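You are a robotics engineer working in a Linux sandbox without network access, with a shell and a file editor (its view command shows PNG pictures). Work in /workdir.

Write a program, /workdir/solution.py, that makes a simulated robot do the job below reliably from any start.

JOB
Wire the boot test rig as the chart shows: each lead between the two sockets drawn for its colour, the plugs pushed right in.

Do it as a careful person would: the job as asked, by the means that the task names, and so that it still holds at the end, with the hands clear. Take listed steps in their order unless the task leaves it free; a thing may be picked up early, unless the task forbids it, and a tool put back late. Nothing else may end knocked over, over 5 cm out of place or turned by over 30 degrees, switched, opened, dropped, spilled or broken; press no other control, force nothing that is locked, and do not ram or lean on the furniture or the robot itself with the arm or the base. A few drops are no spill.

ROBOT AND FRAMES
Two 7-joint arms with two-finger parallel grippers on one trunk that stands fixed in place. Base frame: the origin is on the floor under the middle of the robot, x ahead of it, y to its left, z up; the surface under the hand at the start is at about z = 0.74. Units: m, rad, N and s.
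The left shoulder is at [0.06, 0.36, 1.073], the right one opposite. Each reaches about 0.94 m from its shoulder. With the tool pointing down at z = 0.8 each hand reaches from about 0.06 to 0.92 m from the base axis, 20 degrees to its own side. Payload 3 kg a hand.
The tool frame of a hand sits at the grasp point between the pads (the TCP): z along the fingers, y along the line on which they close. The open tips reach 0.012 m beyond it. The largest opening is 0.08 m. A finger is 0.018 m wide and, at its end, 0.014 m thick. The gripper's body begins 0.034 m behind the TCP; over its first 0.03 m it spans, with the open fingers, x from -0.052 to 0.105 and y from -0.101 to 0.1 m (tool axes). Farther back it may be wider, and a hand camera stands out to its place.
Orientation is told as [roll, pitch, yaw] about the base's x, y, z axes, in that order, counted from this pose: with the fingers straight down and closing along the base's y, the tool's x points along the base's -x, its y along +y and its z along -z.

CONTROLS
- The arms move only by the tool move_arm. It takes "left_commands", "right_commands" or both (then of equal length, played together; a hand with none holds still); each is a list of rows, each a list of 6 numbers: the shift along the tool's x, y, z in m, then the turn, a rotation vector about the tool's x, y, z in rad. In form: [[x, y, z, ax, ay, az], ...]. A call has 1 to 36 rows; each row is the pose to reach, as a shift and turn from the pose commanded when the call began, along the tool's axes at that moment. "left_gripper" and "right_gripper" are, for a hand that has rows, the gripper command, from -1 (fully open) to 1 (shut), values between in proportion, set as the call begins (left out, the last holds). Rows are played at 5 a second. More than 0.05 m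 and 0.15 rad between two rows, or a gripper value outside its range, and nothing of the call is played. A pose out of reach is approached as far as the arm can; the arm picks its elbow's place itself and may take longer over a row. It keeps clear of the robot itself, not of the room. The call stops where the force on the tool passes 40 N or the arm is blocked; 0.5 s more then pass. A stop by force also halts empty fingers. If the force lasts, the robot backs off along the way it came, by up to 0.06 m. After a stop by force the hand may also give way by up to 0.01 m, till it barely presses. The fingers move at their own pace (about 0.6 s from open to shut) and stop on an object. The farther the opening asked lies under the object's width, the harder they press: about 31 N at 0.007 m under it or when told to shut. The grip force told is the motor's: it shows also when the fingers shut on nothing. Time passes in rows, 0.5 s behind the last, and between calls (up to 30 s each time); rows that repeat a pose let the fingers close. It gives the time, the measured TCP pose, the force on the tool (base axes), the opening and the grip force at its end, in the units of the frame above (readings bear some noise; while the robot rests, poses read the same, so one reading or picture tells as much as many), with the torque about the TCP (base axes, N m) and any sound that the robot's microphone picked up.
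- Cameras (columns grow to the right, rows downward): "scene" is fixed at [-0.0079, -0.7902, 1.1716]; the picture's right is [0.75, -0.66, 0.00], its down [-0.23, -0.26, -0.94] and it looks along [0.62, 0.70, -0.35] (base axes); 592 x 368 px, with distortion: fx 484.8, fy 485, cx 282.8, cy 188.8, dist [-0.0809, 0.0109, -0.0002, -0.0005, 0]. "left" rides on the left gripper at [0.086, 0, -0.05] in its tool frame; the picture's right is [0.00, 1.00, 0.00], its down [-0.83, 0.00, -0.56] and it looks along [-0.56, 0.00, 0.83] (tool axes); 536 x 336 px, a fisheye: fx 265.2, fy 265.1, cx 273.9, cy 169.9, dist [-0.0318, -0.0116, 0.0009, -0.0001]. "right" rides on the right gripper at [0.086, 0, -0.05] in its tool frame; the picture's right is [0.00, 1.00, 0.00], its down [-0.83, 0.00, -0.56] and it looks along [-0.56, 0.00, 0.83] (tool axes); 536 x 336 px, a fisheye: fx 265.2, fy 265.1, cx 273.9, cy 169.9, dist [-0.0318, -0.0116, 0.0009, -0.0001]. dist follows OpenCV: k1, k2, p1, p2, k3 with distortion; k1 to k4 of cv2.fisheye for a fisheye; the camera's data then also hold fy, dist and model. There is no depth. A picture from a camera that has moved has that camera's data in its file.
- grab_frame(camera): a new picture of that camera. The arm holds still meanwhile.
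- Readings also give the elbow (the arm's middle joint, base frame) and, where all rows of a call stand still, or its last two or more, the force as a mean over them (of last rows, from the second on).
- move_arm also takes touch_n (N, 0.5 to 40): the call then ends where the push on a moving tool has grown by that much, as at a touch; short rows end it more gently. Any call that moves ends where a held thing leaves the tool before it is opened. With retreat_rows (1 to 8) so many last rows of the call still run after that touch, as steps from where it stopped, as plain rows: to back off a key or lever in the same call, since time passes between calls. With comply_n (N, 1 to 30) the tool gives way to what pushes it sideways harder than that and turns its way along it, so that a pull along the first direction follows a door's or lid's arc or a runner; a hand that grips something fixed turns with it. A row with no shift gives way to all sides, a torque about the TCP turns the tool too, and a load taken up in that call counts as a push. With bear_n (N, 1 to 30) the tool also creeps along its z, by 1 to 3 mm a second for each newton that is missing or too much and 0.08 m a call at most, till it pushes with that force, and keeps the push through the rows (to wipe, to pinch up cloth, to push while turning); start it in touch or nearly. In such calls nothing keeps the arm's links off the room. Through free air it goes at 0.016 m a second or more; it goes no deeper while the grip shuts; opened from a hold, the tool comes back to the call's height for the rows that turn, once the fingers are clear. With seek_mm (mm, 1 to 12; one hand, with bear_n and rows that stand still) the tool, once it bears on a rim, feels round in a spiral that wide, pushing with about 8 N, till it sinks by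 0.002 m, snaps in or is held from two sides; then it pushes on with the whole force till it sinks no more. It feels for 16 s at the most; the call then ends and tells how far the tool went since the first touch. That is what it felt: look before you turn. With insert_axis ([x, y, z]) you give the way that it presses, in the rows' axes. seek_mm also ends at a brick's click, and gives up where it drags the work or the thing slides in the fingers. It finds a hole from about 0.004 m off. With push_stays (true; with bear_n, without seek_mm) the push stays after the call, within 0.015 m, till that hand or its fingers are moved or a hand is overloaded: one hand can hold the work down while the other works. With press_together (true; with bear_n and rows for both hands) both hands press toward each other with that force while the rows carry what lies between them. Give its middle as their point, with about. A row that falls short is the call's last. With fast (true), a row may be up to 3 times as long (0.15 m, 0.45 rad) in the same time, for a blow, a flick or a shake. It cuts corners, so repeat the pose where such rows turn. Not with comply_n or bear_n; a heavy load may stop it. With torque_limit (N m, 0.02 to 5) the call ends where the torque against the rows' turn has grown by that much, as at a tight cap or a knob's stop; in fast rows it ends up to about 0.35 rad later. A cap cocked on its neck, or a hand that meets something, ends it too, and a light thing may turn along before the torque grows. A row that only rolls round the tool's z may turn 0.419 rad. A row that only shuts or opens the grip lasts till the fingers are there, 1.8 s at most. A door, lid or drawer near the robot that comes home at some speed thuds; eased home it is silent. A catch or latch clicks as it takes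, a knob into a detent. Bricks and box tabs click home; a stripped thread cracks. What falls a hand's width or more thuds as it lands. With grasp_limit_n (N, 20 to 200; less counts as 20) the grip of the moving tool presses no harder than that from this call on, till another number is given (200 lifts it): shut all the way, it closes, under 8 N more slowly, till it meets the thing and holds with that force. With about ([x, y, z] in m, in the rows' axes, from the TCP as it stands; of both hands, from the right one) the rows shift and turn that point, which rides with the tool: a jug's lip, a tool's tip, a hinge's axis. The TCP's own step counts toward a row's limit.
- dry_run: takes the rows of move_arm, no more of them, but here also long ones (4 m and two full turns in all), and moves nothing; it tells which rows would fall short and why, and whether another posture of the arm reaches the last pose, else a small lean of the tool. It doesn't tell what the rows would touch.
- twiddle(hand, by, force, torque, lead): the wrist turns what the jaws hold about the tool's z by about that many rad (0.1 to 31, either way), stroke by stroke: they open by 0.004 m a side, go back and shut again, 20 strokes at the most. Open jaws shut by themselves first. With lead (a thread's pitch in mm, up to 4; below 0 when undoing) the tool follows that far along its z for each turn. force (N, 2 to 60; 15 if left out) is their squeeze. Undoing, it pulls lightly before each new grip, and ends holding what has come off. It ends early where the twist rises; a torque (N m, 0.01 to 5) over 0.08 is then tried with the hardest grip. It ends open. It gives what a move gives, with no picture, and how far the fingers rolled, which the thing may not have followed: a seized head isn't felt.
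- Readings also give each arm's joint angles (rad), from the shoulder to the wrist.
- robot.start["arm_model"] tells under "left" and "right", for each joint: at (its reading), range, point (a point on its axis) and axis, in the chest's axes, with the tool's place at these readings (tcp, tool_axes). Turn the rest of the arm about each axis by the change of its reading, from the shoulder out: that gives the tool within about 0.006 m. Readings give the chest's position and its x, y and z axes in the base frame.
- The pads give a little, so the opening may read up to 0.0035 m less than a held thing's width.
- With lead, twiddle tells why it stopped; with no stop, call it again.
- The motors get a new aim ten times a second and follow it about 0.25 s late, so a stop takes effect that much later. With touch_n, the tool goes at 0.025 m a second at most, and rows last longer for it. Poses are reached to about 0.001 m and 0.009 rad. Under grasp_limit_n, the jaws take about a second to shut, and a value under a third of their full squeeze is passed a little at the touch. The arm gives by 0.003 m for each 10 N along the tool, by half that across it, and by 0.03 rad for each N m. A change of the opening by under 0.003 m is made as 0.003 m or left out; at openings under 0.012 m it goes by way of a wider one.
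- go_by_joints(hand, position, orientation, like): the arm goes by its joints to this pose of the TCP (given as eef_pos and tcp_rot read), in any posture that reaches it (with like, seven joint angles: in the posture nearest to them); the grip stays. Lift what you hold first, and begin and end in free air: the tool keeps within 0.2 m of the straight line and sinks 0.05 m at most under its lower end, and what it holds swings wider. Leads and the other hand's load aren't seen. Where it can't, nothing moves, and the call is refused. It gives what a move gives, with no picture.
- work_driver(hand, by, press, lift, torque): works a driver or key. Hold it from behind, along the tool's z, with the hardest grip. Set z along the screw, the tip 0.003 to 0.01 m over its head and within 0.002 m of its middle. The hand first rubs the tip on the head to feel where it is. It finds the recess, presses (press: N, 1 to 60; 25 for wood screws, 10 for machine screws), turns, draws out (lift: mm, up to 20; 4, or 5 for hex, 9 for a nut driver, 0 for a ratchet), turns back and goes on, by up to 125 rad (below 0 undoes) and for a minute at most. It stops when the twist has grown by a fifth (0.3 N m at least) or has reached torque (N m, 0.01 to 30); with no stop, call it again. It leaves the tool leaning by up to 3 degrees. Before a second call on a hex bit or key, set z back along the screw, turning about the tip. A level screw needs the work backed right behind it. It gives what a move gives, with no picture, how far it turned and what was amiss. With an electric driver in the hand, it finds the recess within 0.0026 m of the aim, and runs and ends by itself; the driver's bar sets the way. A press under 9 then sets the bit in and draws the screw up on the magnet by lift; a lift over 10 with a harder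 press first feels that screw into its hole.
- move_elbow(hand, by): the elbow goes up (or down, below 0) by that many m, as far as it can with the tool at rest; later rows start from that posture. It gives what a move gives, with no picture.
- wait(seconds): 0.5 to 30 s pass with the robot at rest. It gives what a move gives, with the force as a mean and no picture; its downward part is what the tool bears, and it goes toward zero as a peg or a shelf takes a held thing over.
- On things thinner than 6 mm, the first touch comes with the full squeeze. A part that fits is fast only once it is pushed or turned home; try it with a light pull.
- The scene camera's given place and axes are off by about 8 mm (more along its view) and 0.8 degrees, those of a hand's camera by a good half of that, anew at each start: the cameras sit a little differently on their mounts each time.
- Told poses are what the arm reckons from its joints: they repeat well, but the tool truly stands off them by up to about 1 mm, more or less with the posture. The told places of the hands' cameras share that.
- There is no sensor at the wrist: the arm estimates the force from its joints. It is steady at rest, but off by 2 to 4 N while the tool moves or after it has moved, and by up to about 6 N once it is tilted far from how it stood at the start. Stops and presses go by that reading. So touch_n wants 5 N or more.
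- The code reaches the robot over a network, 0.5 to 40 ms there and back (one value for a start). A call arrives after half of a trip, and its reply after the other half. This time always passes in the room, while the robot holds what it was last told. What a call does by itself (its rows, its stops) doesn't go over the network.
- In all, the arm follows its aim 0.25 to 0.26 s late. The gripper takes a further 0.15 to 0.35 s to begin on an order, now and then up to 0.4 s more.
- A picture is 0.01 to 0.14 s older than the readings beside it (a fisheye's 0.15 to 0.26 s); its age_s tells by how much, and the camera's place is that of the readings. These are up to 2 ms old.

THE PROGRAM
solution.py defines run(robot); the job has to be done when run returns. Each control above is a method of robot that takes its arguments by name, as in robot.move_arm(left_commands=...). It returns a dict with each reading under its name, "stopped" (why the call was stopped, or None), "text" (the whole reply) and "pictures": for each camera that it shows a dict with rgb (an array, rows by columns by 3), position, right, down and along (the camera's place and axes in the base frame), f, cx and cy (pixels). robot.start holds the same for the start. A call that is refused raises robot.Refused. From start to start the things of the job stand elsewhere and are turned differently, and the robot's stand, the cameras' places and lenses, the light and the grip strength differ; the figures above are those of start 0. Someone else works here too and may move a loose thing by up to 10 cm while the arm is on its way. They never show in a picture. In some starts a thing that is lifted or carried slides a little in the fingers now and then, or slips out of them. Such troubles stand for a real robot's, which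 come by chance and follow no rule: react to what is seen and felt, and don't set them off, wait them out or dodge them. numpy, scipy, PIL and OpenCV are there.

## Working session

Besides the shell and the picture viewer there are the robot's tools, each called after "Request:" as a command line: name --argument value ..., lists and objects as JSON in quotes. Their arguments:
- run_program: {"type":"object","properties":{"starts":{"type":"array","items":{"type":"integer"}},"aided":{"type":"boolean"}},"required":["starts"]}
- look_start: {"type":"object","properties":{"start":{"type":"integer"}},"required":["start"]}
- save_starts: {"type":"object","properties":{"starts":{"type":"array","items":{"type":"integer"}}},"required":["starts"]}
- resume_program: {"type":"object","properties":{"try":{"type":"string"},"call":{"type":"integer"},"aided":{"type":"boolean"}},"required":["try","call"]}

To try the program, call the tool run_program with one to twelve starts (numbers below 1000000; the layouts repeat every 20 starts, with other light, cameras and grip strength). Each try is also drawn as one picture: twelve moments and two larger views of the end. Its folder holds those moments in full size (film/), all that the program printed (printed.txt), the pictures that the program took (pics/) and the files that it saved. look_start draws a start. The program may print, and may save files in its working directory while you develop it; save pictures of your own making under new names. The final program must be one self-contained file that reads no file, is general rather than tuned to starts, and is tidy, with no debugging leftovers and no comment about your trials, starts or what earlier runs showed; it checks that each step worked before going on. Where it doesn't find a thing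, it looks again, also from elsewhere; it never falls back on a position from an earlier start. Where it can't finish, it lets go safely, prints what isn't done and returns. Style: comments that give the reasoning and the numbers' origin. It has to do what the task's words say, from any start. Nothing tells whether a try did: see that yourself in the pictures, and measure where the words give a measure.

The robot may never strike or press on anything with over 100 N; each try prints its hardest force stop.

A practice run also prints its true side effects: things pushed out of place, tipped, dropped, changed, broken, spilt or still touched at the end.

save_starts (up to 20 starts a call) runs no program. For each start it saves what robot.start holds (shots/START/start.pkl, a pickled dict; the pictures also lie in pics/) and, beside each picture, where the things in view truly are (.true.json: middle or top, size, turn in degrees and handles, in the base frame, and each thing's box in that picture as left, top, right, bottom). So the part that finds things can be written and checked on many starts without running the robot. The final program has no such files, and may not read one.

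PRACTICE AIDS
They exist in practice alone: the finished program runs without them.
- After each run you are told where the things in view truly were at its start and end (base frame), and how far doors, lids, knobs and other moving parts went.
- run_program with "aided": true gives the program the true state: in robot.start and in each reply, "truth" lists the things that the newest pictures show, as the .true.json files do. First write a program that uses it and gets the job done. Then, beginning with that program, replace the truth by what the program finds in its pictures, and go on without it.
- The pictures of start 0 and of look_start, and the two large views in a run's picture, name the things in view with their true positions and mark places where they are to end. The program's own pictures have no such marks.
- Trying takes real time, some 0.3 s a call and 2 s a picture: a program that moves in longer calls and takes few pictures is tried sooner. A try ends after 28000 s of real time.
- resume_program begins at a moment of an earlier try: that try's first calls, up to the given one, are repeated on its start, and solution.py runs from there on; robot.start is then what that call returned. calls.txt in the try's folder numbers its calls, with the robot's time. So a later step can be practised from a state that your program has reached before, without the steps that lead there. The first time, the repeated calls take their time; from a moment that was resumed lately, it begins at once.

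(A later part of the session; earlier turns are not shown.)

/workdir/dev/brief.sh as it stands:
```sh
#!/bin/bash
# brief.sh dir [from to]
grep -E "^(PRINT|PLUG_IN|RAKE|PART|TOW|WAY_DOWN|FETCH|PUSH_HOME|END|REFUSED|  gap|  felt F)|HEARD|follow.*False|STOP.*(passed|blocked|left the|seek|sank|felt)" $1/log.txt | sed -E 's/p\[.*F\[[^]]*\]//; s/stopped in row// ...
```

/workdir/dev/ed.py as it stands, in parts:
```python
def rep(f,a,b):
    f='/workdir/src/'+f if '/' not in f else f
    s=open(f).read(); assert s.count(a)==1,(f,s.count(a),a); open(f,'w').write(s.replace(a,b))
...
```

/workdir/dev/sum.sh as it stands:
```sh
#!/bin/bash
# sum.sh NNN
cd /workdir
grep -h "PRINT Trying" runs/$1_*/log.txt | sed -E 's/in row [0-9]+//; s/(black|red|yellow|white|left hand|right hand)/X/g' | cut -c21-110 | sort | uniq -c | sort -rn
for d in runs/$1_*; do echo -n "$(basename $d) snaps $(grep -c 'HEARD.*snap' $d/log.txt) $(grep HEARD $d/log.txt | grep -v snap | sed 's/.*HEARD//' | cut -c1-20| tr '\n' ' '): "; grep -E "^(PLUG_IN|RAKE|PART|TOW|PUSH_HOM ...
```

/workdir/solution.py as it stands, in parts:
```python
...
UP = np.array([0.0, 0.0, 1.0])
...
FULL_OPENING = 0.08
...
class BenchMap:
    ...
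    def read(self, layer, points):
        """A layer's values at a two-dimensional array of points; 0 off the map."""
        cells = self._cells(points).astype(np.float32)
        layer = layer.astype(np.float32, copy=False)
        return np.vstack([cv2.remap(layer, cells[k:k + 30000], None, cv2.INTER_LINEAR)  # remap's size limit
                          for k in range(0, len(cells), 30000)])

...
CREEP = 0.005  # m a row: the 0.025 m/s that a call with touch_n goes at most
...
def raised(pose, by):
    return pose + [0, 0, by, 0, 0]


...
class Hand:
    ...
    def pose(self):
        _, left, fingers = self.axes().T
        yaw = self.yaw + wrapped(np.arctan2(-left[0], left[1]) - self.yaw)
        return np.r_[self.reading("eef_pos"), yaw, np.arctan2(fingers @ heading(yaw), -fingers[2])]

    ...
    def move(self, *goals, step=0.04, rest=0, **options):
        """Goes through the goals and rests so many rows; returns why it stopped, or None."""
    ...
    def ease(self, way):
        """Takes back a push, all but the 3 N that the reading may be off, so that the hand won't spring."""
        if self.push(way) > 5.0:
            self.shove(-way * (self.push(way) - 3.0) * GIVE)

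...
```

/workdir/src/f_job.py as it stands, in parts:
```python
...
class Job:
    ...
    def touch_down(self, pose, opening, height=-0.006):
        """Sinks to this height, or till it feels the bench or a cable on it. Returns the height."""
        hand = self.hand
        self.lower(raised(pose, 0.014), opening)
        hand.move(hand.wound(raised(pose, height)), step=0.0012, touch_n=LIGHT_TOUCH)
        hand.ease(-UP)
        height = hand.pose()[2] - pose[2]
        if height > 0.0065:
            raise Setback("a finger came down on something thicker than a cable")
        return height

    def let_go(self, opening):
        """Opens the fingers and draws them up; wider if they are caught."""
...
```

```bash
cd /workdir && sed -n 243,264p runs/039_start1017/log.txt | cut -c1-200; dev/brief.sh runs/039_start1017 1 14;  dev/brief.sh runs/039_start1005 1 12; dev/brief.sh runs/039_start1013 1 20
```

```text
  no rake <yellow [0.383, 0.04] -102 s1.15 n50>  clear 0.058 room 0.000
TOW <yellow [0.383, 0.04] -102 s1.15 n50> ((dock +) (ammeter COM)) underpass_pinches left 
TOUCH_DOWN [0.397, 0.103, 0.752, -1.759, 0.0] 0.0130 -0.0060
  #146 309.4 l n17 {'left_gripper': 0.68} p[0.3965, 0.1034, 0.8743] r[0.0, -0.0, -1.76] F[1.1, -0.8, 0.6] T[0.22, 0.22, -0.09] w0.0133  
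  #147 314.3 l n22 {'touch_n': 10.0} p[0.3968, 0.1032, 0.7661] r[0.0, -0.0, -1.76] F[0.2, 1.0, 3.7] T[-0.04, 0.15, 0.14] w0.0133  
  #148 318.0 l n17 {'touch_n': 6.0} p[0.3962, 0.1032, 0.7524] r[-0.0, 0.0, -1.76] F[0.4, 0.1, 2.3] T[-0.12, 0.16, 0.09] w0.0133  STOP 16 (left): touch
  #149 319.7 l n4 {'left_gripper': 1.0} p[0.3962, 0.1031, 0.7524] r[-0.0, 0.0, -1.75] F[0.3, 0.1, 2.3] T[-0.12, 0.14, 0.11] w0.0027  
LAY_DOWN [0.372, -0.19, 0.752, -0.073, 0.0]
  #150 327.4 l n36 {'touch_n': 8.0} p[0.3922, 0.0489, 0.8748] r[0.0, 0.0, -1.44] F[-0.2, 2.4, 0.0] T[-0.13, 0.09, -0.05] w0.0027  
  #151 335.2 l n36 {'touch_n': 8.0} p[0.3767, -0.13, 0.8747] r[-0.0, 0.0, -0.42] F[-0.1, 1.5, 0.5] T[-0.05, 0.16, 0.02] w0.0027  
  #152 338.2 l n12 {'touch_n': 8.0} p[0.3723, -0.1897, 0.8746] r[0.0, 0.0, -0.08] F[0.4, 1.1, 1.5] T[-0.04, 0.21, 0.06] w0.0027  
  #153 342.9 l n21 {'touch_n': 8.0} p[0.3722, -0.1904, 0.7703] r[0.0, -0.0, -0.06] F[-1.0, 0.9, 2.9] T[-0.12, -0.03, 0.05] w0.0027  
  #154 345.4 l n10 {'touch_n': 6.0} p[0.3724, -0.1907, 0.7581] r[0.0, -0.0, -0.07] F[-0.4, 1.9, 6.3] T[-0.01, 0.19, 0.13] w0.0027  
  #155 346.3 l n2  p[0.3725, -0.1903, 0.7582] r[-0.0, -0.0, -0.07] F[0.3, -0.7, 3.8] T[-0.04, 0.13, 0.09] w0.0027  
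  #156 347.4 l n4 {'left_gripper': -1.0} p[0.3722, -0.19, 0.7582] r[0.0, 0.0, -0.07] F[-0.4, -0.7, 3.1] T[0.02, 0.13, -0.05] w0.0217  STOP 1 (left): the force on the tool passed its limit at 45 N (the
  #157 352.7 l n24 {'touch_n': 8.0} p[0.373, -0.1898, 0.8753] r[0.0, 0.0, -0.07] F[0.7, 0.9, -0.8] T[-0.14, 0.17, -0.25] w0.022  
WITHDRAW
  #158 359.2 l n26 {'touch_n': 8.0, 'left_gripper': -1.0} p[0.3333, -0.1889, 0.9904] r[0.0, 0.0, -0.07] F[0.5, 0.6, -0.7] T[0.0, 0.2, -0.14] w0.0798  
ADVANCE yellow
OVERVIEW
  #159 361.1 l n7 {'left_gripper': -1.0} p[0.4252, -0.0835, 1.0252] r[-0.01, 0.18, -0.0] F[-0.8, 0.5, 1.0] T[-0.04, -0.01, -0.01] w0.0798  
  #160 PIC s036_left_overview

PRINT order red yellow black white
RAKE <red [0.509, -0.136] 91 s1.17 n50>  right 
RAKE <red [0.496, -0.136] 95 s1.17 n50>  right 
RAKE <red [0.483, -0.136] 98 s1.16 n50>  right 
PLUG_IN <red [0.442, -0.138] 111 s1.17 n50>  right (supply +) +snap@199.9
PLUG_IN <red [0.564, -0.125] -11 s0.96 n26>  right (ammeter A) +snap@270.2
TOW <yellow [0.383, 0.04] -102 s1.15 n50> underpass left 
  #156 347.4 l n4 {'left_gripper': -1.0}  T[0.02, 0.13, -0.05] w0.0217  STOP 1 (left): LIMIT 45 N 
PLUG_IN <yellow [0.439, -0.201] -10 s1.07 n24>  left (dock +) +snap@454.3
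TOW <yellow [0.433, 0.023] 35 s1.19 n50> body left 
PLUG_IN <yellow [0.501, -0.104] -1 s1.12 n30>  left (ammeter COM) +snap@592.9
TOW <black [0.458, -0.061] -64 s1.11 n50> underpass left 
PLUG_IN <black [0.355, 0.054] -74 s1.17 n49>  left (dock -) +snap@724.0

PRINT order black red white yellow
RAKE <black [0.567, 0.072] -83 s1.17 n45>  left 
PLUG_IN <black [0.541, 0.07] -91 s1.17 n45>  left (dock -) +snap@146.6
TOW <black [0.643, 0.066] -30 s0.95 n30> neck} left 
PLUG_IN <black [0.54, 0.025] 10 s0.97 n28>  left (supply -) +snap@261.0
RAKE <red [0.588, -0.113] 89 s1.15 n50>  right 
PART <red [0.551, -0.117] 103 s1.14 n50>  right 
TOW <red [0.587, -0.111] 91 s1.15 n50> underpass right 
PLUG_IN <red [0.57, 0.091] 26 s1.04 n30>  right (supply +) +snap@475.3
PLUG_IN <red [0.645, -0.09] -12 s0.97 n27>  right (ammeter A) +snap@539.9
PLUG_IN <white [0.489, -0.155] 103 s1.13 n46>  right (supply USB) +snap@621.4

PRINT order black red white yellow
TOW <black [0.546, -0.019] -124 s1.19 n50> body left 
PLUG_IN <black [0.451, -0.173] -11 s1.13 n50>  left (supply -) +snap@156.9
PLUG_IN <black [0.6, -0.07] -54 s1.12 n39>  right (dock -) +snap@243.7
TOW <red [0.517, -0.17] 92 s1.17 n50> body right 
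TOW <red [0.585, -0.044] 38 s1.01 n30> body right 
TOW <red [0.593, -0.103] -1 s0.87 n23> neck} right 
PLUG_IN <red [0.55, -0.147] -12 s1.04 n24>  right (ammeter A) +snap@452.1
PLUG_IN <red [0.618, -0.082] -19 s0.98 n24>  right (supply +) +snap@522.6
PLUG_IN <white [0.439, -0.263] 80 s1.14 n46>  right (dock USB) +snap@626.8
TOW <white [0.488, -0.269] 87 s1.13 n48> body right 
PLUG_IN <white [0.57, -0.145] 14 s1.14 n30>  left (supply USB) +snap@777.6
PLUG_IN <yellow [0.459, -0.058] -114 s1.18 n50>  left (ammeter COM) +snap@865.8
TOW <yellow [0.506, -0.026] 44 s1.14 n50> underpass left 
PLUG_IN <yellow [0.473, -0.163] 86 s1.18 n50>  right (dock +)
  gap (dock +) yellow -> 0.0025 
PUSH_HOME (dock +) yellow 0.0035 +snap@1081.7
PRINT All eight plugs are home.
END sim 1130.4 calls 546 cpu 69
```

```bash
cd /workdir && grep -H "passed its limit" runs/0[23]*/log.txt | sed -E 's/\/log.txt: +/ /; s/p\[.*w0/ w0/; s/\(the readings.*//; s/the force on the tool passed its limit//' | cut -c6-130 | tail -40; grep -c LAY_DOWN runs/0[23]*/log.txt | awk -F: '{s+=$2} END{print s}'
```

```text
021_start16 #14 321.0 r n2   w0.0106 HEARD snap STOP 2 (right):  at 40 N 
028_start1 #149 366.6 l n10 {'touch_n': 6.0}  w0.0029  STOP 7 (left):  at 40 N 
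028_start10 #541 1254.2 r n17 {'touch_n': 6.0}  w0.0129  STOP 14 (right):  at 40 N 
028_start13 #429 943.9 l n8   w0.0106  STOP 3 (left):  at 40 N 
028_start4 #107 232.9 l n8   w0.0107  STOP 5 (left):  at 40 N 
028_start4 #279 608.3 r n4 {'right_gripper': 1.0}  w0.0  STOP 1 (right):  at 44 N 
028_start4 #564 1258.2 r n4 {'right_gripper': 1.0}  w0.0  STOP 1 (right):  at 40 N 
028_start4 #578 1294.1 r n4 {'right_gripper': 1.0}  w0.0099  STOP 1 (right):  at 44 N 
028_start6 #207 448.1 l n8   w0.0112  STOP 2 (left):  at 40 N 
028_start7 #127 263.4 l n8   w0.0108  STOP 2 (left):  at 52 N 
031_start10 #22 720.6 l n17 {'touch_n': 6.0}  w0.0132  STOP 14 (left):  at 40 N 
032_start24 #110 232.1 l n8   w0.011  STOP 7 (left):  at 41 N 
032_start24 #452 1034.7 l n8   w0.011  STOP 5 (left):  at 54 N 
032_start32 #100 229.2 r n8   w0.0109  STOP 7 (right):  at 40 N 
032_start32 #162 379.8 r n8   w0.0106 HEARD snap STOP 8 (right):  at 40 N 
032_start36 #138 297.0 r n8   w0.0106  STOP 7 (right):  at 40 N 
034_start29 #127 1358.5 l n8   w0.0111  STOP 8 (left):  at 40 N 
039_start1004 #501 1103.8 l n8   w0.006  STOP 4 (left):  at 40 N 
039_start1004 #524 1152.8 l n8   w0.006  STOP 4 (left):  at 41 N 
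039_start1017 #156 347.4 l n4 {'left_gripper': -1.0}  w0.0217  STOP 1 (left):  at 45 N 
254
```

```bash
cd /workdir && cp -r src /tmp/src_039 && python - <<'P'
exec(open('dev/ed.py').read())
rep('src/f_job.py','''        hand.ease(-UP)
        self.let_go(FULL_OPENING)
''','''        hand.ease(-UP)
        if hand.pose()[2] > pose[2] + 0.0055:  # fingers that stand on something would ride up on it as they open
            hand.move(raised(hand.pose(), 0.003), step=CREEP)
        self.let_go(FULL_OPENING)
''')
P
cat dev/ed.py; dev/mk.sh; grep -n "ride up" solution.py
```

```text
def rep(f,a,b):
    f='/workdir/src/'+f if '/' not in f else f
    s=open(f).read(); assert s.count(a)==1,(f,s.count(a),a); open(f,'w').write(s.replace(a,b))
def between(f,a,b,new):
    f='/workdir/src/'+f if '/' not in f else f
    s=open(f).read(); i=s.index(a); j=s.index(b,i+1) if b else len(s); open(f,'w').write(s[:i]+new+s[j:])
1879 solution.py
1410:        if hand.pose()[2] > pose[2] + 0.0055:  # fingers that stand on something would ride up on it as they open
```

Request:
run_program --starts '[5000,5001,5002,5003,5006,5008,5011,5012,5014,5015,5016,5018]'

```text
start 5000: the program ran to its end; ended at 1165 s after 496 calls; force stops 2, the hardest at 40 N; side effects: none; picture: runs/040_start5000/film.png
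truly, at the start (base frame, m): black lead middle [0.451, 0.084, 0.743]; black test plug middle [0.484, -0.084, 0.746], turned 19.0 degrees; black test plug middle [0.529, -0.068, 0.746], turned 19.0 degrees; red lead middle [0.532, -0.358, 0.743]; red test plug middle [0.479, -0.244, 0.746], turned 22.0 degrees; red test plug middle [0.524, -0.226, 0.746], turned 22.0 degrees; yellow lead middle [0.366, 0.099, 0.743]; yellow test plug middle [0.402, -0.025, 0.746], turned 27.0 degrees; yellow test plug middle [0.445, -0.003, 0.746], turned 27.0 degrees; white lead middle [0.412, -0.366, 0.742]; white data plug middle [0.34, -0.214, 0.744], turned 17.0 degrees; white data plug middle [0.386, -0.2, 0.744], turned 17.0 degrees; bench supply middle [0.696, 0.015, 0.787], turned -91.0 degrees; boot dock middle [0.662, -0.316, 0.774], turned -102.0 degrees; ammeter middle [0.685, -0.156, 0.782], turned -96.0 degrees; wiring chart middle [0.871, -0.17, 0.917], turned -95.0 degrees
truly, at the end (base frame, m): black lead middle [0.458, -0.104, 0.751]; black test plug middle [0.574, -0.301, 0.774], turned 80.0 degrees; black test plug middle [0.606, 0.036, 0.774], turned 89.0 degrees; red lead middle [0.48, -0.087, 0.756]; red test plug middle [0.605, -0.04, 0.774], turned -91.0 degrees; red test plug middle [0.599, -0.106, 0.774], turned -96.0 degrees; yellow lead middle [0.492, -0.168, 0.769]; yellow test plug middle [0.581, -0.26, 0.774], turned 80.0 degrees; yellow test plug middle [0.595, -0.148, 0.774], turned -96.0 degrees; white lead middle [0.459, -0.125, 0.753]; white data plug middle [0.602, 0.073, 0.774], turned -89.0 degrees; white data plug middle [0.562, -0.343, 0.773], turned -104.0 degrees
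All eight plugs are home.

start 5001: the program ran to its end; ended at 1106 s after 474 calls; force stops 0; side effects: none; picture: runs/040_start5001/film.png
truly, at the start (base frame, m): black lead middle [0.624, 0.205, 0.743]; black test plug middle [0.582, 0.038, 0.746], turned -6.0 degrees; black test plug middle [0.63, 0.033, 0.746], turned -6.0 degrees; red lead middle [0.567, -0.271, 0.743]; red test plug middle [0.533, -0.145, 0.746], turned 4.0 degrees; red test plug middle [0.581, -0.142, 0.746], turned 4.0 degrees; yellow lead middle [0.523, 0.207, 0.743]; yellow test plug middle [0.471, 0.088, 0.746], turned -13.0 degrees; yellow test plug middle [0.518, 0.078, 0.746], turned -13.0 degrees; white lead middle [0.487, -0.246, 0.742]; white data plug middle [0.441, -0.096, 0.744], turned 27.0 degrees; white data plug middle [0.484, -0.074, 0.744], turned 27.0 degrees; boot dock middle [0.754, -0.209, 0.774], turned -98.0 degrees; ammeter middle [0.776, -0.04, 0.782], turned -89.0 degrees; bench supply middle [0.754, 0.133, 0.787], turned -91.0 degrees
truly, at the end (base frame, m): black lead middle [0.552, -0.022, 0.755]; black test plug middle [0.68, -0.2, 0.774], turned 84.0 degrees; black test plug middle [0.677, 0.158, 0.774], turned 86.0 degrees; red lead middle [0.57, 0.004, 0.759]; red test plug middle [0.671, 0.082, 0.774], turned -94.0 degrees; red test plug middle [0.684, 0.001, 0.774], turned -89.0 degrees; yellow lead middle [0.575, -0.063, 0.76]; yellow test plug middle [0.686, -0.159, 0.774], turned 83.0 degrees; yellow test plug middle [0.686, -0.041, 0.774], turned 89.0 degrees; white lead middle [0.556, -0.02, 0.754]; white data plug middle [0.675, 0.195, 0.774], turned -90.0 degrees; white data plug middle [0.672, -0.244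, 0.774], turned -98.0 degrees
All eight plugs are home.

start 5002: the program ran to its end; ended at 1101 s after 467 calls; force stops 0; side effects: none; picture: runs/040_start5002/film.png
truly, at the start (base frame, m): black lead middle [0.493, 0.179, 0.743]; black test plug middle [0.502, 0.008, 0.746], turned 11.0 degrees; black test plug middle [0.549, 0.017, 0.746], turned 11.0 degrees; red lead middle [0.555, -0.269, 0.743]; red test plug middle [0.517, -0.145, 0.746], turned 6.0 degrees; red test plug middle [0.565, -0.14, 0.746], turned 6.0 degrees; yellow lead middle [0.397, -0.008, 0.743]; yellow test plug middle [0.4, -0.138, 0.746], turned 12.0 degrees; yellow test plug middle [0.447, -0.128, 0.746], turned 12.0 degrees; white lead middle [0.441, -0.401, 0.742]; white data plug middle [0.402, -0.238, 0.744], turned 5.0 degrees; white data plug middle [0.45, -0.233, 0.744], turned 5.0 degrees; bench supply middle [0.709, 0.042, 0.787], turned -85.0 degrees; boot dock middle [0.693, -0.298, 0.774], turned -96.0 degrees; ammeter middle [0.72, -0.14, 0.782], turned -97.0 degrees
truly, at the end (base frame, m): black lead middle [0.588, -0.122, 0.799]; black test plug middle [0.625, 0.046, 0.774], turned 97.0 degrees; black test plug middle [0.569, -0.244, 0.774], turned 68.0 degrees; red lead middle [0.51, -0.057, 0.768]; red test plug middle [0.635, -0.03, 0.774], turned -83.0 degrees; red test plug middle [0.636, -0.087, 0.774], turned -97.0 degrees; yellow lead middle [0.52, -0.114, 0.779]; yellow test plug middle [0.584, -0.205, 0.774], turned 68.0 degrees; yellow test plug middle [0.631, -0.129, 0.774], turned 83.0 degrees; white lead middle [0.466, -0.075, 0.756]; white data plug middle [0.616, 0.081, 0.773], turned -78.0 degrees; white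 data plug middle [0.548, -0.284, 0.774], turned -114.0 degrees
All eight plugs are home.

start 5003: the program ran to its end; ended at 719 s after 337 calls; force stops 0; side effects: none; picture: runs/040_start5003/film.png
truly, at the start (base frame, m): black lead middle [0.561, 0.219, 0.745]; black test plug middle [0.615, 0.059, 0.746], turned 27.0 degrees; black test plug middle [0.658, 0.081, 0.746], turned 27.0 degrees; red lead middle [0.572, -0.193, 0.743]; red test plug middle [0.579, -0.064, 0.746], turned -14.0 degrees; red test plug middle [0.625, -0.075, 0.746], turned -14.0 degrees; yellow lead middle [0.573, 0.269, 0.743]; yellow test plug middle [0.524, 0.149, 0.746], turned -11.0 degrees; yellow test plug middle [0.571, 0.139, 0.746], turned -11.0 degrees; white lead middle [0.457, -0.206, 0.74]; white data plug middle [0.479, -0.04, 0.744], turned -16.0 degrees; white data plug middle [0.525, -0.053, 0.744], turned -16.0 degrees; bench supply middle [0.808, 0.157, 0.787], turned -88.0 degrees; boot dock middle [0.803, -0.182, 0.774], turned -95.0 degrees
truly, at the end (base frame, m): black lead middle [0.63, 0.011, 0.758]; black test plug middle [0.716, 0.173, 0.774], turned 92.0 degrees; black test plug middle [0.728, -0.173, 0.774], turned 84.0 degrees; red lead middle [0.603, 0.042, 0.756]; red test plug middle [0.719, 0.097, 0.774], turned -88.0 degrees; red test plug middle [0.733, 0.026, 0.774], turned -89.0 degrees; yellow lead middle [0.611, -0.081, 0.761]; yellow test plug middle [0.734, -0.132, 0.774], turned 84.0 degrees; yellow test plug middle [0.735, -0.016, 0.774], turned 90.0 degrees; white lead middle [0.62, -0.003, 0.762]; white data plug middle [0.721, -0.217, 0.774], turned -97.0 degrees; white data plug middle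 [0.711, 0.21, 0.774], turned -87.0 degrees
All eight plugs are home.

start 5006: the program ran to its end; ended at 2601 s after 1449 calls; force stops 0; side effects: none; picture: runs/040_start5006/film.png
truly, at the start (base frame, m): black lead middle [0.441, 0.231, 0.743]; black test plug middle [0.508, 0.084, 0.746], turned 28.0 degrees; black test plug middle [0.556, 0.092, 0.746], turned 33.0 degrees; red lead middle [0.5, -0.217, 0.743]; red test plug middle [0.489, -0.087, 0.746], turned -6.0 degrees; red test plug middle [0.537, -0.092, 0.746], turned -6.0 degrees; yellow lead middle [0.394, 0.208, 0.744]; yellow test plug middle [0.361, 0.086, 0.746], turned 0.0 degrees; yellow test plug middle [0.408, 0.076, 0.746], turned -1.0 degrees; white lead middle [0.405, -0.36, 0.742]; white data plug middle [0.372, -0.195, 0.744], turned 3.0 degrees; white data plug middle [0.42, -0.193, 0.744], turned 3.0 degrees; boot dock middle [0.661, -0.236, 0.774], turned -98.0 degrees; bench supply middle [0.694, 0.103, 0.787], turned -87.0 degrees; ammeter middle [0.704, -0.067, 0.782], turned -87.0 degrees
truly, at the end (base frame, m): black lead middle [0.498, -0.079, 0.775]; black test plug middle [0.623, -0.254, 0.774], turned 93.0 degrees; black test plug middle [0.602, 0.117, 0.774], turned -87.0 degrees; red lead middle [0.498, -0.032, 0.76]; red test plug middle [0.607, 0.041, 0.774], turned -87.0 degrees; red test plug middle [0.611, -0.03, 0.774], turned -87.0 degrees; yellow lead middle [0.495, -0.144, 0.758]; yellow test plug middle [0.62, -0.212, 0.774], turned 93.0 degrees; yellow test plug middle [0.613, -0.072, 0.774], turned 93.0 degrees; white lead middle [0.466, -0.234, 0.743]; white data plug middle [0.615, -0.314, 0.744], turned -120.0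 degrees; white data plug middle [0.613, -0.29, 0.745], turned -95.0 degrees; boot dock middle [0.715, -0.251, 0.774], turned -87.0 degrees; ammeter middle [0.704, -0.067, 0.782], turned -87.0 degrees
^^^^^^^^^^^^^^^^^^^^^^^^^^^^^^^^
RuntimeError: dev time cap

start 5008: the program ran to its end; ended at 947 s after 404 calls; force stops 0; side effects: none; picture: runs/040_start5008/film.png
truly, at the start (base frame, m): black lead middle [0.476, 0.366, 0.743]; black test plug middle [0.51, 0.198, 0.746], turned 19.0 degrees; black test plug middle [0.555, 0.213, 0.746], turned 19.0 degrees; red lead middle [0.508, -0.053, 0.743]; red test plug middle [0.496, 0.077, 0.746], turned -6.0 degrees; red test plug middle [0.544, 0.072, 0.746], turned -6.0 degrees; yellow lead middle [0.384, 0.26, 0.743]; yellow test plug middle [0.365, 0.132, 0.746], turned 2.0 degrees; yellow test plug middle [0.413, 0.134, 0.746], turned 2.0 degrees; white lead middle [0.381, -0.236, 0.742]; white data plug middle [0.394, -0.068, 0.744], turned -13.0 degrees; white data plug middle [0.441, -0.079, 0.744], turned -13.0 degrees; boot dock middle [0.708, -0.099, 0.774], turned -87.0 degrees; bench supply middle [0.704, 0.233, 0.787], turned -88.0 degrees; ammeter middle [0.695, 0.061, 0.782], turned -86.0 degrees
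truly, at the end (base frame, m): black lead middle [0.476, 0.068, 0.751]; black test plug middle [0.623, -0.098, 0.774], turned 92.0 degrees; black test plug middle [0.612, 0.249, 0.774], turned 92.0 degrees; red lead middle [0.491, 0.139, 0.756]; red test plug middle [0.615, 0.173, 0.774], turned -88.0 degrees; red test plug middle [0.617, 0.105, 0.774], turned -88.0 degrees; yellow lead middle [0.52, 0.005, 0.762]; yellow test plug middle [0.622, -0.056, 0.774], turned 92.0 degrees; yellow test plug middle [0.619, 0.063, 0.774], turned 92.0 degrees; white lead middle [0.529, 0.087, 0.759]; white data plug middle [0.622, -0.143, 0.774], turned -90.0 degrees; white data plug middle [0.607, 0.287, 0.774], turned -88.0 degrees; pink phone body middle [0.435, -0.912, 0.758], turned -88.0 degrees; white pad middle [0.531, -0.908, 0.757], turned -88.0 degrees
All eight plugs are home.

start 5011: the program ran to its end; ended at 869 s after 388 calls; force stops 0; side effects: none; picture: runs/040_start5011/film.png
truly, at the start (base frame, m): black lead middle [0.527, 0.272, 0.744]; black test plug middle [0.536, 0.098, 0.746], turned 2.0 degrees; black test plug middle [0.58, 0.112, 0.746], turned 12.0 degrees; red lead middle [0.505, -0.217, 0.744]; red test plug middle [0.536, -0.095, 0.746], turned -23.0 degrees; red test plug middle [0.579, -0.106, 0.746], turned -21.0 degrees; yellow lead middle [0.484, 0.261, 0.743]; yellow test plug middle [0.427, 0.145, 0.746], turned -13.0 degrees; yellow test plug middle [0.474, 0.132, 0.746], turned -14.0 degrees; white lead middle [0.477, -0.219, 0.744]; white data plug middle [0.419, -0.061, 0.744], turned 12.0 degrees; white data plug middle [0.466, -0.051, 0.744], turned 10.0 degrees; boot dock middle [0.728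, -0.167, 0.774], turned -105.0 degrees; ammeter middle [0.758, -0.002, 0.782], turned -95.0 degrees
truly, at the end (base frame, m): black lead middle [0.52, 0.049, 0.752]; black test plug middle [0.644, -0.141, 0.774], turned 74.0 degrees; black test plug middle [0.675, 0.186, 0.774], turned 90.0 degrees; red lead middle [0.552, 0.057, 0.757]; red test plug middle [0.675, 0.11, 0.774], turned -89.0 degrees; red test plug middle [0.672, 0.047, 0.774], turned -95.0 degrees; yellow lead middle [0.539, -0.044, 0.759]; yellow test plug middle [0.655, -0.1, 0.774], turned 74.0 degrees; yellow test plug middle [0.668, 0.005, 0.774], turned 85.0 degrees; white lead middle [0.545, 0.035, 0.755]; white data plug middle [0.628, -0.182, 0.773], turned -110.0 degrees; white data plug middle [0.67, 0.224, 0.774], turned -87.0 degrees; pink phone body middle [0.373, -0.938, 0.758], turned -95.0 degrees; white pad middle [0.468, -0.946, 0.757], turned -95.0 degrees
All eight plugs are home.

start 5012: the program ran to its end; ended at 806 s after 360 calls; force stops 1, the hardest at 41 N; side effects: none; picture: runs/040_start5012/film.png
truly, at the start (base frame, m): black lead middle [0.528, 0.283, 0.743]; black test plug middle [0.582, 0.119, 0.746], turned 26.0 degrees; black test plug middle [0.625, 0.141, 0.746], turned 26.0 degrees; red lead middle [0.62, -0.175, 0.743]; red test plug middle [0.54, -0.073, 0.746], turned 27.0 degrees; red test plug middle [0.582, -0.051, 0.746], turned 27.0 degrees; yellow lead middle [0.485, 0.121, 0.743]; yellow test plug middle [0.475, -0.008, 0.746], turned 7.0 degrees; yellow test plug middle [0.523, -0.003, 0.746], turned 7.0 degrees; white lead middle [0.4, -0.289, 0.722]; white data plug middle [0.449, -0.133, 0.744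], turned -26.0 degrees; white data plug middle [0.491, -0.155, 0.744], turned -28.0 degrees; bench supply middle [0.781, 0.149, 0.787], turned -86.0 degrees; boot dock middle [0.79, -0.191, 0.774], turned -90.0 degrees; ammeter middle [0.764, -0.034, 0.782], turned -92.0 degrees
truly, at the end (base frame, m): black lead middle [0.657, 0.05, 0.768]; black test plug middle [0.691, 0.158, 0.774], turned 95.0 degrees; black test plug middle [0.699, -0.19, 0.774], turned 90.0 degrees; red lead middle [0.568, 0.052, 0.755]; red test plug middle [0.698, 0.082, 0.774], turned -85.0 degrees; red test plug middle [0.688, 0.015, 0.774], turned -95.0 degrees; yellow lead middle [0.57, -0.093, 0.757]; yellow test plug middle [0.7, -0.148, 0.774], turned 90.0 degrees; yellow test plug middle [0.686, -0.027, 0.774], turned 85.0 degrees; white lead middle [0.598, -0.024, 0.759]; white data plug middle [0.696, -0.235, 0.774], turned -91.0 degrees; white data plug middle [0.683, 0.195, 0.774], turned -83.0 degrees
All eight plugs are home.

start 5014: the program ran to its end; ended at 913 s after 396 calls; force stops 0; side effects: none; picture: runs/040_start5014/film.png
truly, at the start (base frame, m): black lead middle [0.5, 0.239, 0.743]; black test plug middle [0.539, 0.078, 0.746], turned 28.0 degrees; black test plug middle [0.589, 0.085, 0.746], turned 21.0 degrees; red lead middle [0.516, -0.198, 0.743]; red test plug middle [0.452, -0.083, 0.746], turned -5.0 degrees; red test plug middle [0.5, -0.087, 0.746], turned -5.0 degrees; yellow lead middle [0.446, 0.208, 0.744]; yellow test plug middle [0.444, 0.077, 0.746], turned 3.0 degrees; yellow test plug middle [0.469, 0.086, 0.746], turned 2.0 degrees; white lead middle [0.389, -0.337, 0.741]; white data plug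 middle [0.445, -0.178, 0.744], turned -27.0 degrees; white data plug middle [0.487, -0.201, 0.744], turned -27.0 degrees; bench supply middle [0.763, 0.078, 0.787], turned -96.0 degrees; boot dock middle [0.744, -0.247, 0.774], turned -95.0 degrees; ammeter middle [0.763, -0.088, 0.782], turned -94.0 degrees; wiring chart middle [0.955, -0.043, 0.917], turned -95.0 degrees
truly, at the end (base frame, m): black lead middle [0.542, -0.055, 0.757]; black test plug middle [0.675, 0.106, 0.774], turned 84.0 degrees; black test plug middle [0.655, -0.236, 0.774], turned 84.0 degrees; red lead middle [0.567, -0.042, 0.758]; red test plug middle [0.667, 0.031, 0.774], turned -96.0 degrees; red test plug middle [0.675, -0.04, 0.774], turned 87.0 degrees; yellow lead middle [0.543, -0.129, 0.757]; yellow test plug middle [0.659, -0.195, 0.774], turned 85.0 degrees; yellow test plug middle [0.673, -0.081, 0.774], turned 86.0 degrees; white lead middle [0.539, -0.057, 0.756]; white data plug middle [0.675, 0.145, 0.774], turned -95.0 degrees; white data plug middle [0.645, -0.28, 0.775], turned -97.0 degrees
All eight plugs are home.

start 5015: the program ran to its end; ended at 851 s after 392 calls; force stops 0; side effects: none; picture: runs/040_start5015/film.png
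truly, at the start (base frame, m): black lead middle [0.55, 0.281, 0.743]; black test plug middle [0.51, 0.114, 0.746], turned -5.0 degrees; black test plug middle [0.558, 0.11, 0.746], turned -5.0 degrees; red lead middle [0.582, -0.143, 0.743]; red test plug middle [0.551, -0.017, 0.746], turned 3.0 degrees; red test plug middle [0.599, -0.015, 0.746], turned 3.0 degrees; yellow lead middle [0.378, 0.155, 0.738]; yellow test plug middle [0.427, 0.035, 0.746], turned 34.0 degrees; yellow test plug middle [0.466, 0.062, 0.746], turned 34.0 degrees; white lead middle [0.445, -0.225, 0.742]; white data plug middle [0.448, -0.057, 0.744], turned -9.0 degrees; white data plug middle [0.495, -0.065, 0.744], turned -9.0 degrees; bench supply middle [0.74, 0.186, 0.787], turned -76.0 degrees; boot dock middle [0.759, -0.167, 0.774], turned -89.0 degrees; ammeter middle [0.759, -0.003, 0.782], turned -86.0 degrees
truly, at the end (base frame, m): black lead middle [0.535, -0.022, 0.752]; black test plug middle [0.698, -0.167, 0.774], turned 96.0 degrees; black test plug middle [0.65, 0.187, 0.774], turned 102.0 degrees; red lead middle [0.546, 0.059, 0.758]; red test plug middle [0.665, 0.113, 0.774], turned -78.0 degrees; red test plug middle [0.676, 0.037, 0.774], turned -89.0 degrees; yellow lead middle [0.566, -0.091, 0.759]; yellow test plug middle [0.693, -0.126, 0.774], turned 97.0 degrees; yellow test plug middle [0.678, -0.005, 0.774], turned 92.0 degrees; white lead middle [0.553, -0.013, 0.753]; white data plug middle [0.637, 0.222, 0.774], turned -74.0 degrees; white data plug middle [0.7, -0.212, 0.774], turned -85.0 degrees
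All eight plugs are home.

start 5016: the program ran to its end; ended at 989 s after 450 calls; force stops 0; side effects: none; picture: runs/040_start5016/film.png
truly, at the start (base frame, m): black lead middle [0.637, 0.214, 0.743]; black test plug middle [0.567, 0.057, 0.746], turned -16.0 degrees; black test plug middle [0.613, 0.044, 0.746], turned -16.0 degrees; red lead middle [0.603, -0.254, 0.743]; red test plug middle [0.535, -0.142, 0.746], turned 14.0 degrees; red test plug middle [0.581, -0.13, 0.746], turned 14.0 degrees; yellow lead middle [0.454, 0.092, 0.742]; yellow test plug middle [0.47, -0.037, 0.746], turned 18.0 degrees; yellow test plug middle [0.516, -0.022, 0.746], turned 18.0 degrees; white lead middle [0.564, -0.387, 0.742]; white data plug middle [0.51, -0.228, 0.744], turned 11.0 degrees; white data plug middle [0.557, -0.219, 0.744], turned 11.0 degrees; bench supply middle [0.783, 0.066, 0.787], turned -86.0 degrees; boot dock middle [0.803, -0.259, 0.774], turned -88.0 degrees; ammeter middle [0.817, -0.102, 0.782], turned -90.0 degrees
truly, at the end (base frame, m): black lead middle [0.584, -0.1, 0.752]; black test plug middle [0.7, 0.076, 0.774], turned 96.0 degrees; black test plug middle [0.728, -0.257, 0.774], turned 90.0 degrees; red lead middle [0.615, -0.088, 0.757]; red test plug middle [0.708, 0.0, 0.774], turned -84.0 degrees; red test plug middle [0.727, -0.061, 0.774], turned -90.0 degrees; yellow lead middle [0.627, -0.189, 0.758]; yellow test plug middle [0.727, -0.103, 0.774], turned 91.0 degrees; yellow test plug middle [0.728, -0.216, 0.774], turned 91.0 degrees; white lead middle [0.585, -0.102, 0.752]; white data plug middle [0.692, 0.113, 0.774], turned -83.0 degrees; white data plug middle [0.724,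 -0.302, 0.774], turned -91.0 degrees
All eight plugs are home.

start 5018: the program ran to its end; ended at 1095 s after 493 calls; force stops 0; side effects: none; picture: runs/040_start5018/film.png
truly, at the start (base frame, m): black lead middle [0.446, 0.122, 0.743]; black test plug middle [0.478, -0.044, 0.746], turned 19.0 degrees; black test plug middle [0.525, -0.033, 0.746], turned 20.0 degrees; red lead middle [0.469, -0.303, 0.743]; red test plug middle [0.481, -0.174, 0.746], turned -16.0 degrees; red test plug middle [0.527, -0.187, 0.746], turned -16.0 degrees; yellow lead middle [0.368, 0.179, 0.743]; yellow test plug middle [0.39, 0.05, 0.746], turned 18.0 degrees; yellow test plug middle [0.432, 0.069, 0.746], turned 23.0 degrees; white lead middle [0.328, -0.288, 0.74]; white data plug middle [0.374, -0.127, 0.744], turned -25.0 degrees; white data plug middle [0.418, -0.147, 0.744], turned -24.0 degrees; bench supply middle [0.706, 0.092, 0.787], turned -92.0 degrees; boot dock middle [0.673, -0.241, 0.774], turned -97.0 degrees; ammeter middle [0.697, -0.074, 0.782], turned -90.0 degrees; wiring chart middle [0.895, -0.063, 0.917], turned -89.0 degrees
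truly, at the end (base frame, m): black lead middle [0.477, -0.04, 0.752]; black test plug middle [0.606, -0.234, 0.774], turned 88.0 degrees; black test plug middle [0.616, 0.114, 0.774], turned 88.0 degrees; red lead middle [0.494, -0.022, 0.755]; red test plug middle [0.613, 0.038, 0.774], turned -92.0 degrees; red test plug middle [0.613, -0.028, 0.774], turned -92.0 degrees; yellow lead middle [0.486, -0.138, 0.757]; yellow test plug middle [0.607, -0.192, 0.774], turned 88.0 degrees; yellow test plug middle [0.61, -0.07, 0.774], turned 88.0 degrees; white lead middle [0.487, -0.059, 0.755]; white data plug middle [0.614, 0.152, 0.774], turned -89.0 degrees; white data plug middle [0.6, -0.278, 0.773], turned -96.0 degrees
All eight plugs are home.
```

```bash
cd /workdir && dev/sum.sh 040
```

```text
     15 the X plug stands out by 15 mm
      8 a finger came down on something thicker than a cable
      2 the X plug stands out by 14 mm
      2 the X plug did not snap in
      2 the X plug did not go into its socket
      1 the fingers missed the lead, or caught another one too
      1 the X stopped: stopped  (X): the force on the tool changed by as much as was asked; the co
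      1 the X plug stands out by 8 mm
      1 the X plug is not in its socket
040_start5000 snaps 8 : B bn B rk rb ~ rn R R W W Y yb * yc yc yb * Y! ~ * ya * ya Y 
040_start5001 snaps 8 : bk bk B * bb * bn B bn B rb R R W W Y yb yb Y 
040_start5002 snaps 8 : B bk B rk R R W wu W yb yb ~ yb Y yb ~ ya * Y 
040_start5003 snaps 8 : B bk B R R W W Y Y 
040_start5006 snaps 6  pop  : rk R R Y yu yb Y B bu bu B W * W ~ * P P * P P * P * W P P * P P * P P * P P * P P * P P * P P * P P * P P * P P * P P * P P * P P * P P * P P * P P * P P * P 
040_start5008 snaps 8 : B bn B R rn R W W Y yu * yu yb Y 
040_start5011 snaps 8 : B B W wb W rk rn R R Y yb Y 
040_start5012 snaps 8 : B bn B R P R W W Y yb Y 
040_start5014 snaps 8 : R rb * rn R yn Y yu Y B B W wb W 
040_start5015 snaps 8 : B B R rn R wn W W Y yb Y 
040_start5016 snaps 8 : B bk B R rb ~ rn R W W Y yb * yu Y P 
040_start5018 snaps 8 : B bn B rk rb R R W * W W P Y yb Y 
```

```bash
cd /workdir && dev/brief.sh runs/040_start5006 12 50; grep -n "pop" runs/040_start5006/log.txt | cut -c1-220
```

```text
TOW <black [0.528, -0.105] -67 s1.00 n44> underpass left 
PLUG_IN <black [0.415, 0.121] -11 s0.99 n44>  left (dock -) +snap@729.9
PLUG_IN <white [0.372, -0.195] 93 s1.14 n45>  right (supply USB)
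  felt False [-0.1 -0.2  5.6]
! the white plug did not go into its socket
PLUG_IN <white [0.43, 0.018] 1 s1.13 n24>  right (dock USB)
WAY_DOWN 0.7547
! the white plug did not snap in
  gap (dock USB) white -> 0.0020 
PUSH_HOME (dock USB) white 0.0035
  gap (dock USB) white -> 0.0035 
PUSH_HOME (dock USB) white 0.0035
  gap (dock USB) white -> 0.0075 
! the white plug did not snap in
  gap (dock USB) white -> 0.0130 
PUSH_HOME (dock USB) white 0.0130
  gap (dock USB) white -> 0.0135 
PUSH_HOME (dock USB) white 0.0135
  gap (dock USB) white -> 0.0075 
! the white plug stands out by 8 mm
  gap (dock USB) white -> 0.0070 
PUSH_HOME (dock USB) white 0.0070
  gap (dock USB) white -> None 
! the white plug is not in its socket
PLUG_IN <white [0.461, -0.243] 8 s1.01 n50>  right (dock USB) back
  #654 1382.6 r n4   T[-0.14, 0.04, 0.13] w0.015 HEARD pop 
  gap (dock USB) white -> 0.0145 
PUSH_HOME (dock USB) white 0.0145
  gap (dock USB) white -> 0.0145 
PUSH_HOME (dock USB) white 0.0145
  gap (dock USB) white -> 0.0145 
! the white plug stands out by 15 mm
  gap (dock USB) white -> 0.0145 
PUSH_HOME (dock USB) white 0.0145
  gap (dock USB) white -> 0.0145 
PUSH_HOME (dock USB) white 0.0145
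  gap (dock USB) white -> 0.0145 
! the white plug stands out by 15 mm
  gap (dock USB) white -> 0.0150 
1009:  #654 1382.6 r n4  p[0.5972, -0.3022, 0.784] r[-0.0, -0.44, 0.08] F[-3.6, 2.5, 0.8] T[-0.14, 0.04, 0.13] w0.015 HEARD pop 
```

```bash
cd /workdir && n=$(grep -n "^PLUG_IN <white" runs/040_start5006/log.txt | head -1 | cut -d: -f1); sed -n "$n,+75p" runs/040_start5006/log.txt | sed -E 's/ T\[[^]]*\]//; s/\{.touch_n.: /t/; s/ +/ /g' | cut -c1-150
```

```text
PLUG_IN <white [0.372, -0.195] 93 s1.14 n45> ((supply USB) (dock USB)) right (supply USB)
TOUCH_DOWN [0.372, -0.202, 0.755, 1.622, 0.436] 0.0250
 #336 769.1 r n18 {'right_gripper': 0.38} p[0.3719, -0.2012, 0.8751] r[-0.0, -0.44, 1.62] F[1.0, 1.3, 0.3] w0.0247 
 #337 774.0 r n22 t10.0} p[0.3724, -0.2021, 0.7688] r[0.0, -0.43, 1.62] F[-0.5, 0.4, -0.8] w0.0247 
 #338 777.4 r n17 t6.0} p[0.3725, -0.202, 0.7547] r[0.0, -0.43, 1.62] F[-1.3, 0.4, 1.3] w0.0247 STOP 14 (right): touch
 #339 779.1 r n4 {'right_gripper': 1.0} p[0.3725, -0.202, 0.7547] r[0.0, -0.43, 1.62] F[-0.9, 0.9, 0.3] w0.015 
INSERT (supply USB) white 0.0000
 #340 786.9 r n36 t8.0} p[0.3918, -0.1517, 0.8753] r[-0.01, -0.44, 1.4] F[0.2, 0.8, -0.7] w0.015 
 #341 794.6 r n36 t8.0} p[0.456, 0.0157, 0.8766] r[0.0, -0.44, 0.66] F[-1.1, 1.7, -2.2] w0.015 
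 #342 801.3 r n31 t8.0} p[0.5082, 0.1492, 0.8779] r[0.01, -0.44, 0.06] F[-1.8, 0.4, -2.2] w0.015 
 #343 PIC s068_right_insert
 follow supply -> True 0.79 dz -0.1
 #344 803.8 r n7 p[0.5428, 0.152, 0.814] r[0.0, -0.44, 0.06] F[-2.2, 0.3, -1.4] w0.015 
 #345 PIC s069_right_insert
 follow supply -> True 0.72 dz -0.3
 #346 806.4 r n8 t10.0} p[0.5653, 0.1529, 0.7851] r[0.0, -0.43, 0.05] F[-1.3, 1.1, -1.2] w0.015 
FEEL_IN [0.589, 0.154, 0.785, 0.061, 0.436]
 #347 807.5 r n3 t10.0} p[0.573, 0.1574, 0.785] r[0.0, -0.44, 0.06] F[-0.6, 0.5, -0.5] w0.015 
 #348 810.2 r n20 t6.0} p[0.5799, 0.1588, 0.7848] r[-0.01, -0.44, 0.06] F[-2.2, 1.7, -2.5] w0.015 STOP 10 (right): touch
 #349 811.5 r n4 p[0.5774, 0.1538, 0.7855] r[0.0, -0.44, 0.06] F[-0.2, -0.1, -0.9] w0.015 
 #350 813.5 r n15 t6.0} p[0.5818, 0.1539, 0.7845] r[0.0, -0.44, 0.06] F[-0.7, 1.3, -1.9] w0.015 STOP 7 (right): touch
 #351 814.8 r n4 p[0.5767, 0.1533, 0.7874] r[0.0, -0.44, 0.06] F[-1.4, 0.1, -1.4] w0.015 
 #352 816.9 r n16 t6.0} p[0.5809, 0.1541, 0.7866] r[0.0, -0.43, 0.06] F[-0.8, -0.1, -1.1] w0.015 STOP 8 (right): touch
 #353 818.0 r n3 p[0.5771, 0.1533, 0.7842] r[-0.0, -0.44, 0.06] F[-0.6, 0.2, -0.9] w0.015 
 #354 819.5 r n16 t6.0} p[0.58, 0.1541, 0.7844] r[-0.0, -0.44, 0.06] F[-1.3, 0.0, 0.7] w0.015 STOP 5 (right): touch
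 #355 820.6 r n3 p[0.577, 0.1521, 0.7849] r[0.0, -0.43, 0.05] F[-1.5, 1.1, -1.1] w0.015 
 #356 822.5 r n16 t6.0} p[0.5803, 0.1521, 0.7852] r[0.0, -0.43, 0.05] F[-0.9, 2.4, -2.5] w0.015 STOP 7 (right): touch
 #357 823.6 r n3 p[0.5772, 0.1553, 0.7864] r[-0.0, -0.44, 0.06] F[-1.3, 1.1, -0.7] w0.015 
 #358 825.5 r n16 t6.0} p[0.5801, 0.1558, 0.7864] r[-0.0, -0.44, 0.06] F[-2.9, 0.4, -1.7] w0.015 STOP 7 (right): touch
 #359 826.9 r n4 p[0.577, 0.152, 0.7842] r[0.0, -0.43, 0.06] F[-1.1, 1.2, -0.5] w0.015 
 #360 828.5 r n16 t6.0} p[0.5805, 0.1521, 0.7846] r[0.0, -0.43, 0.06] F[-1.4, 1.1, -0.2] w0.015 STOP 5 (right): touch
 #361 829.6 r n3 p[0.5765, 0.1552, 0.7835] r[-0.0, -0.44, 0.07] F[-1.0, 1.6, -0.6] w0.015 
 #362 831.7 r n16 t6.0} p[0.5799, 0.1563, 0.7838] r[-0.0, -0.44, 0.07] F[-0.1, 1.4, -1.6] w0.015 STOP 8 (right): touch
 #363 833.0 r n4 p[0.577, 0.1527, 0.7889] r[0.0, -0.44, 0.05] F[-1.5, 1.0, -3.0] w0.015 
 #364 834.9 r n16 t6.0} p[0.5802, 0.1536, 0.7887] r[0.0, -0.44, 0.05] F[-1.7, 0.5, -2.2] w0.015 STOP 6 (right): touch
 #365 836.2 r n4 p[0.5772, 0.1538, 0.7807] r[-0.0, -0.44, 0.06] F[-2.1, 0.6, -2.1] w0.015 
 #366 838.1 r n16 t6.0} p[0.5802, 0.1541, 0.7811] r[-0.0, -0.44, 0.06] F[-1.1, 0.7, -0.6] w0.015 STOP 7 (right): touch
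 #367 839.4 r n4 p[0.5774, 0.1519, 0.7877] r[0.0, -0.43, 0.06] F[-1.8, 0.8, -1.9] w0.015 
 #368 841.2 r n16 t6.0} p[0.5802, 0.1517, 0.7877] r[0.0, -0.43, 0.06] F[-2.0, 0.1, -1.3] w0.015 STOP 6 (right): touch
 #369 842.5 r n4 p[0.5771, 0.1555, 0.7883] r[-0.0, -0.44, 0.06] F[-1.0, 0.3, -1.5] w0.015 
 #370 844.4 r n16 t6.0} p[0.58, 0.1561, 0.7887] r[-0.0, -0.44, 0.06] F[-1.4, 1.1, -1.0] w0.015 STOP 7 (right): touch
 #371 845.7 r n4 p[0.5768, 0.1519, 0.7816] r[-0.0, -0.44, 0.06] F[-1.2, 0.3, -2.8] w0.015 
 #372 847.6 r n16 t6.0} p[0.5802, 0.1523, 0.7813] r[-0.0, -0.44, 0.06] F[-1.4, 0.6, -0.1] w0.015 STOP 7 (right): touch
 #373 848.7 r n3 p[0.5769, 0.1547, 0.7821] r[0.01, -0.44, 0.06] F[-0.9, -0.9, -2.1] w0.015 
 #374 850.6 r n16 t6.0} p[0.5802, 0.1555, 0.7826] r[0.01, -0.44, 0.06] F[-1.5, 0.3, -1.6] w0.015 STOP 7 (right): touch
 #375 851.9 r n4 p[0.5773, 0.1504, 0.7847] r[-0.0, -0.44, 0.06] F[-1.6, -0.4, -1.1] w0.015 
 #376 853.8 r n16 t6.0} p[0.5805, 0.1502, 0.7848] r[-0.0, -0.44, 0.06] F[-2.2, 1.0, -0.9] w0.015 STOP 7 (right): touch
 #377 855.1 r n4 p[0.5766, 0.157, 0.7835] r[-0.0, -0.44, 0.06] F[-0.7, 0.9, -2.4] w0.015 
 #378 857.0 r n16 t6.0} p[0.58, 0.1578, 0.7824] r[-0.0, -0.44, 0.06] F[-1.7, -1.0, -1.2] w0.015 STOP 7 (right): touch
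 #379 858.3 r n4 p[0.5775, 0.15, 0.7836] r[-0.0, -0.44, 0.06] F[-0.7, 0.8, -3.0] w0.015 
 #380 860.1 r n16 t6.0} p[0.5803, 0.1503, 0.7836] r[-0.0, -0.44, 0.06] F[-0.6, -0.3, -0.9] w0.015 STOP 6 (right): touch
 #381 861.4 r n4 p[0.5774, 0.153, 0.7796] r[0.01, -0.43, 0.05] F[-0.2, 0.5, -1.2] w0.015 
 #382 863.2 r n15 t6.0} p[0.5803, 0.1541, 0.7792] r[0.01, -0.43, 0.05] F[-1.4, 0.6, -0.7] w0.015 STOP 7 (right): touch
 #383 864.8 r n5 p[0.5774, 0.1536, 0.7903] r[-0.0, -0.44, 0.06] F[-0.9, 1.1, -1.1] w0.015 
 #384 866.6 r n15 t6.0} p[0.5802, 0.1537, 0.7907] r[-0.0, -0.44, 0.06] F[-2.5, -0.1, -1.0] w0.015 STOP 6 (right): touch
 felt False [-0.1 -0.2 5.6]
 #385 868.7 r n8 p[0.5604, 0.1519, 0.7907] r[-0.0, -0.44, 0.07] F[0.2, 1.0, -0.7] w0.015 
 #386 870.0 r n4 p[0.5404, 0.1512, 0.7908] r[-0.0, -0.44, 0.07] F[-1.0, 0.5, -2.5] w0.015 
LAY_DOWN [0.422, 0.016, 0.755, 0.061, 0.436]
 #387 877.7 r n36 t8.0} p[0.4776, 0.0794, 0.8747] r[0.0, -0.44, 0.06] F[-1.0, 1.6, -1.3] w0.015 
 #388 881.7 r n17 t8.0} p[0.421, 0.0162, 0.8744] r[0.0, -0.44, 0.06] F[0.2, -0.2, -1.5] w0.015 
 #389 886.4 r n21 t8.0} p[0.422, 0.0164, 0.772] r[-0.0, -0.44, 0.06] F[0.7, 0.7, -2.0] w0.015 
 #390 888.7 r n9 t6.0} p[0.4222, 0.0163, 0.7592] r[-0.0, -0.44, 0.06] F[0.7, -0.1, -0.8] w0.015 
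 #391 890.6 r n4 {'right_gripper': -1.0} p[0.4219, 0.0158, 0.7594] r[0.0, -0.43, 0.06] F[-0.1, 1.0, -0.9] w0.0801 
 #392 895.9 r n24 t8.0} p[0.4212, 0.016, 0.8745] r[0.0, -0.43, 0.06] F[-1.0, -0.2, -0.1] w0.0801 
WITHDRAW
 #393 901.7 r n26 t8.0, 'right_gripper': -1.0} p[0.3813, 0.0156, 0.9904] r[0.0, -0.44, 0.06] F[-0.6, 1.0, -1.5] w0.0801 
PRINT Trying again: the white plug did not go into its socket
ADVANCE white
OVERVIEW
 #394 904.0 r n9 {'right_gripper': -1.0} p[0.4661, -0.0672, 1.0259] r[0.0, 0.18, -0.01] F[0.2, -0.8, -0.7] w0.0801 
 #395 PIC s070_right_overview
 follow supply -> True 0.70 dz -0.4
 follow ammeter -> True 0.81 dz -0.7
 follow dock -> True 0.77 dz 0.9
CLOSE_VIEW [0.429, 0.018, 0.74]
```

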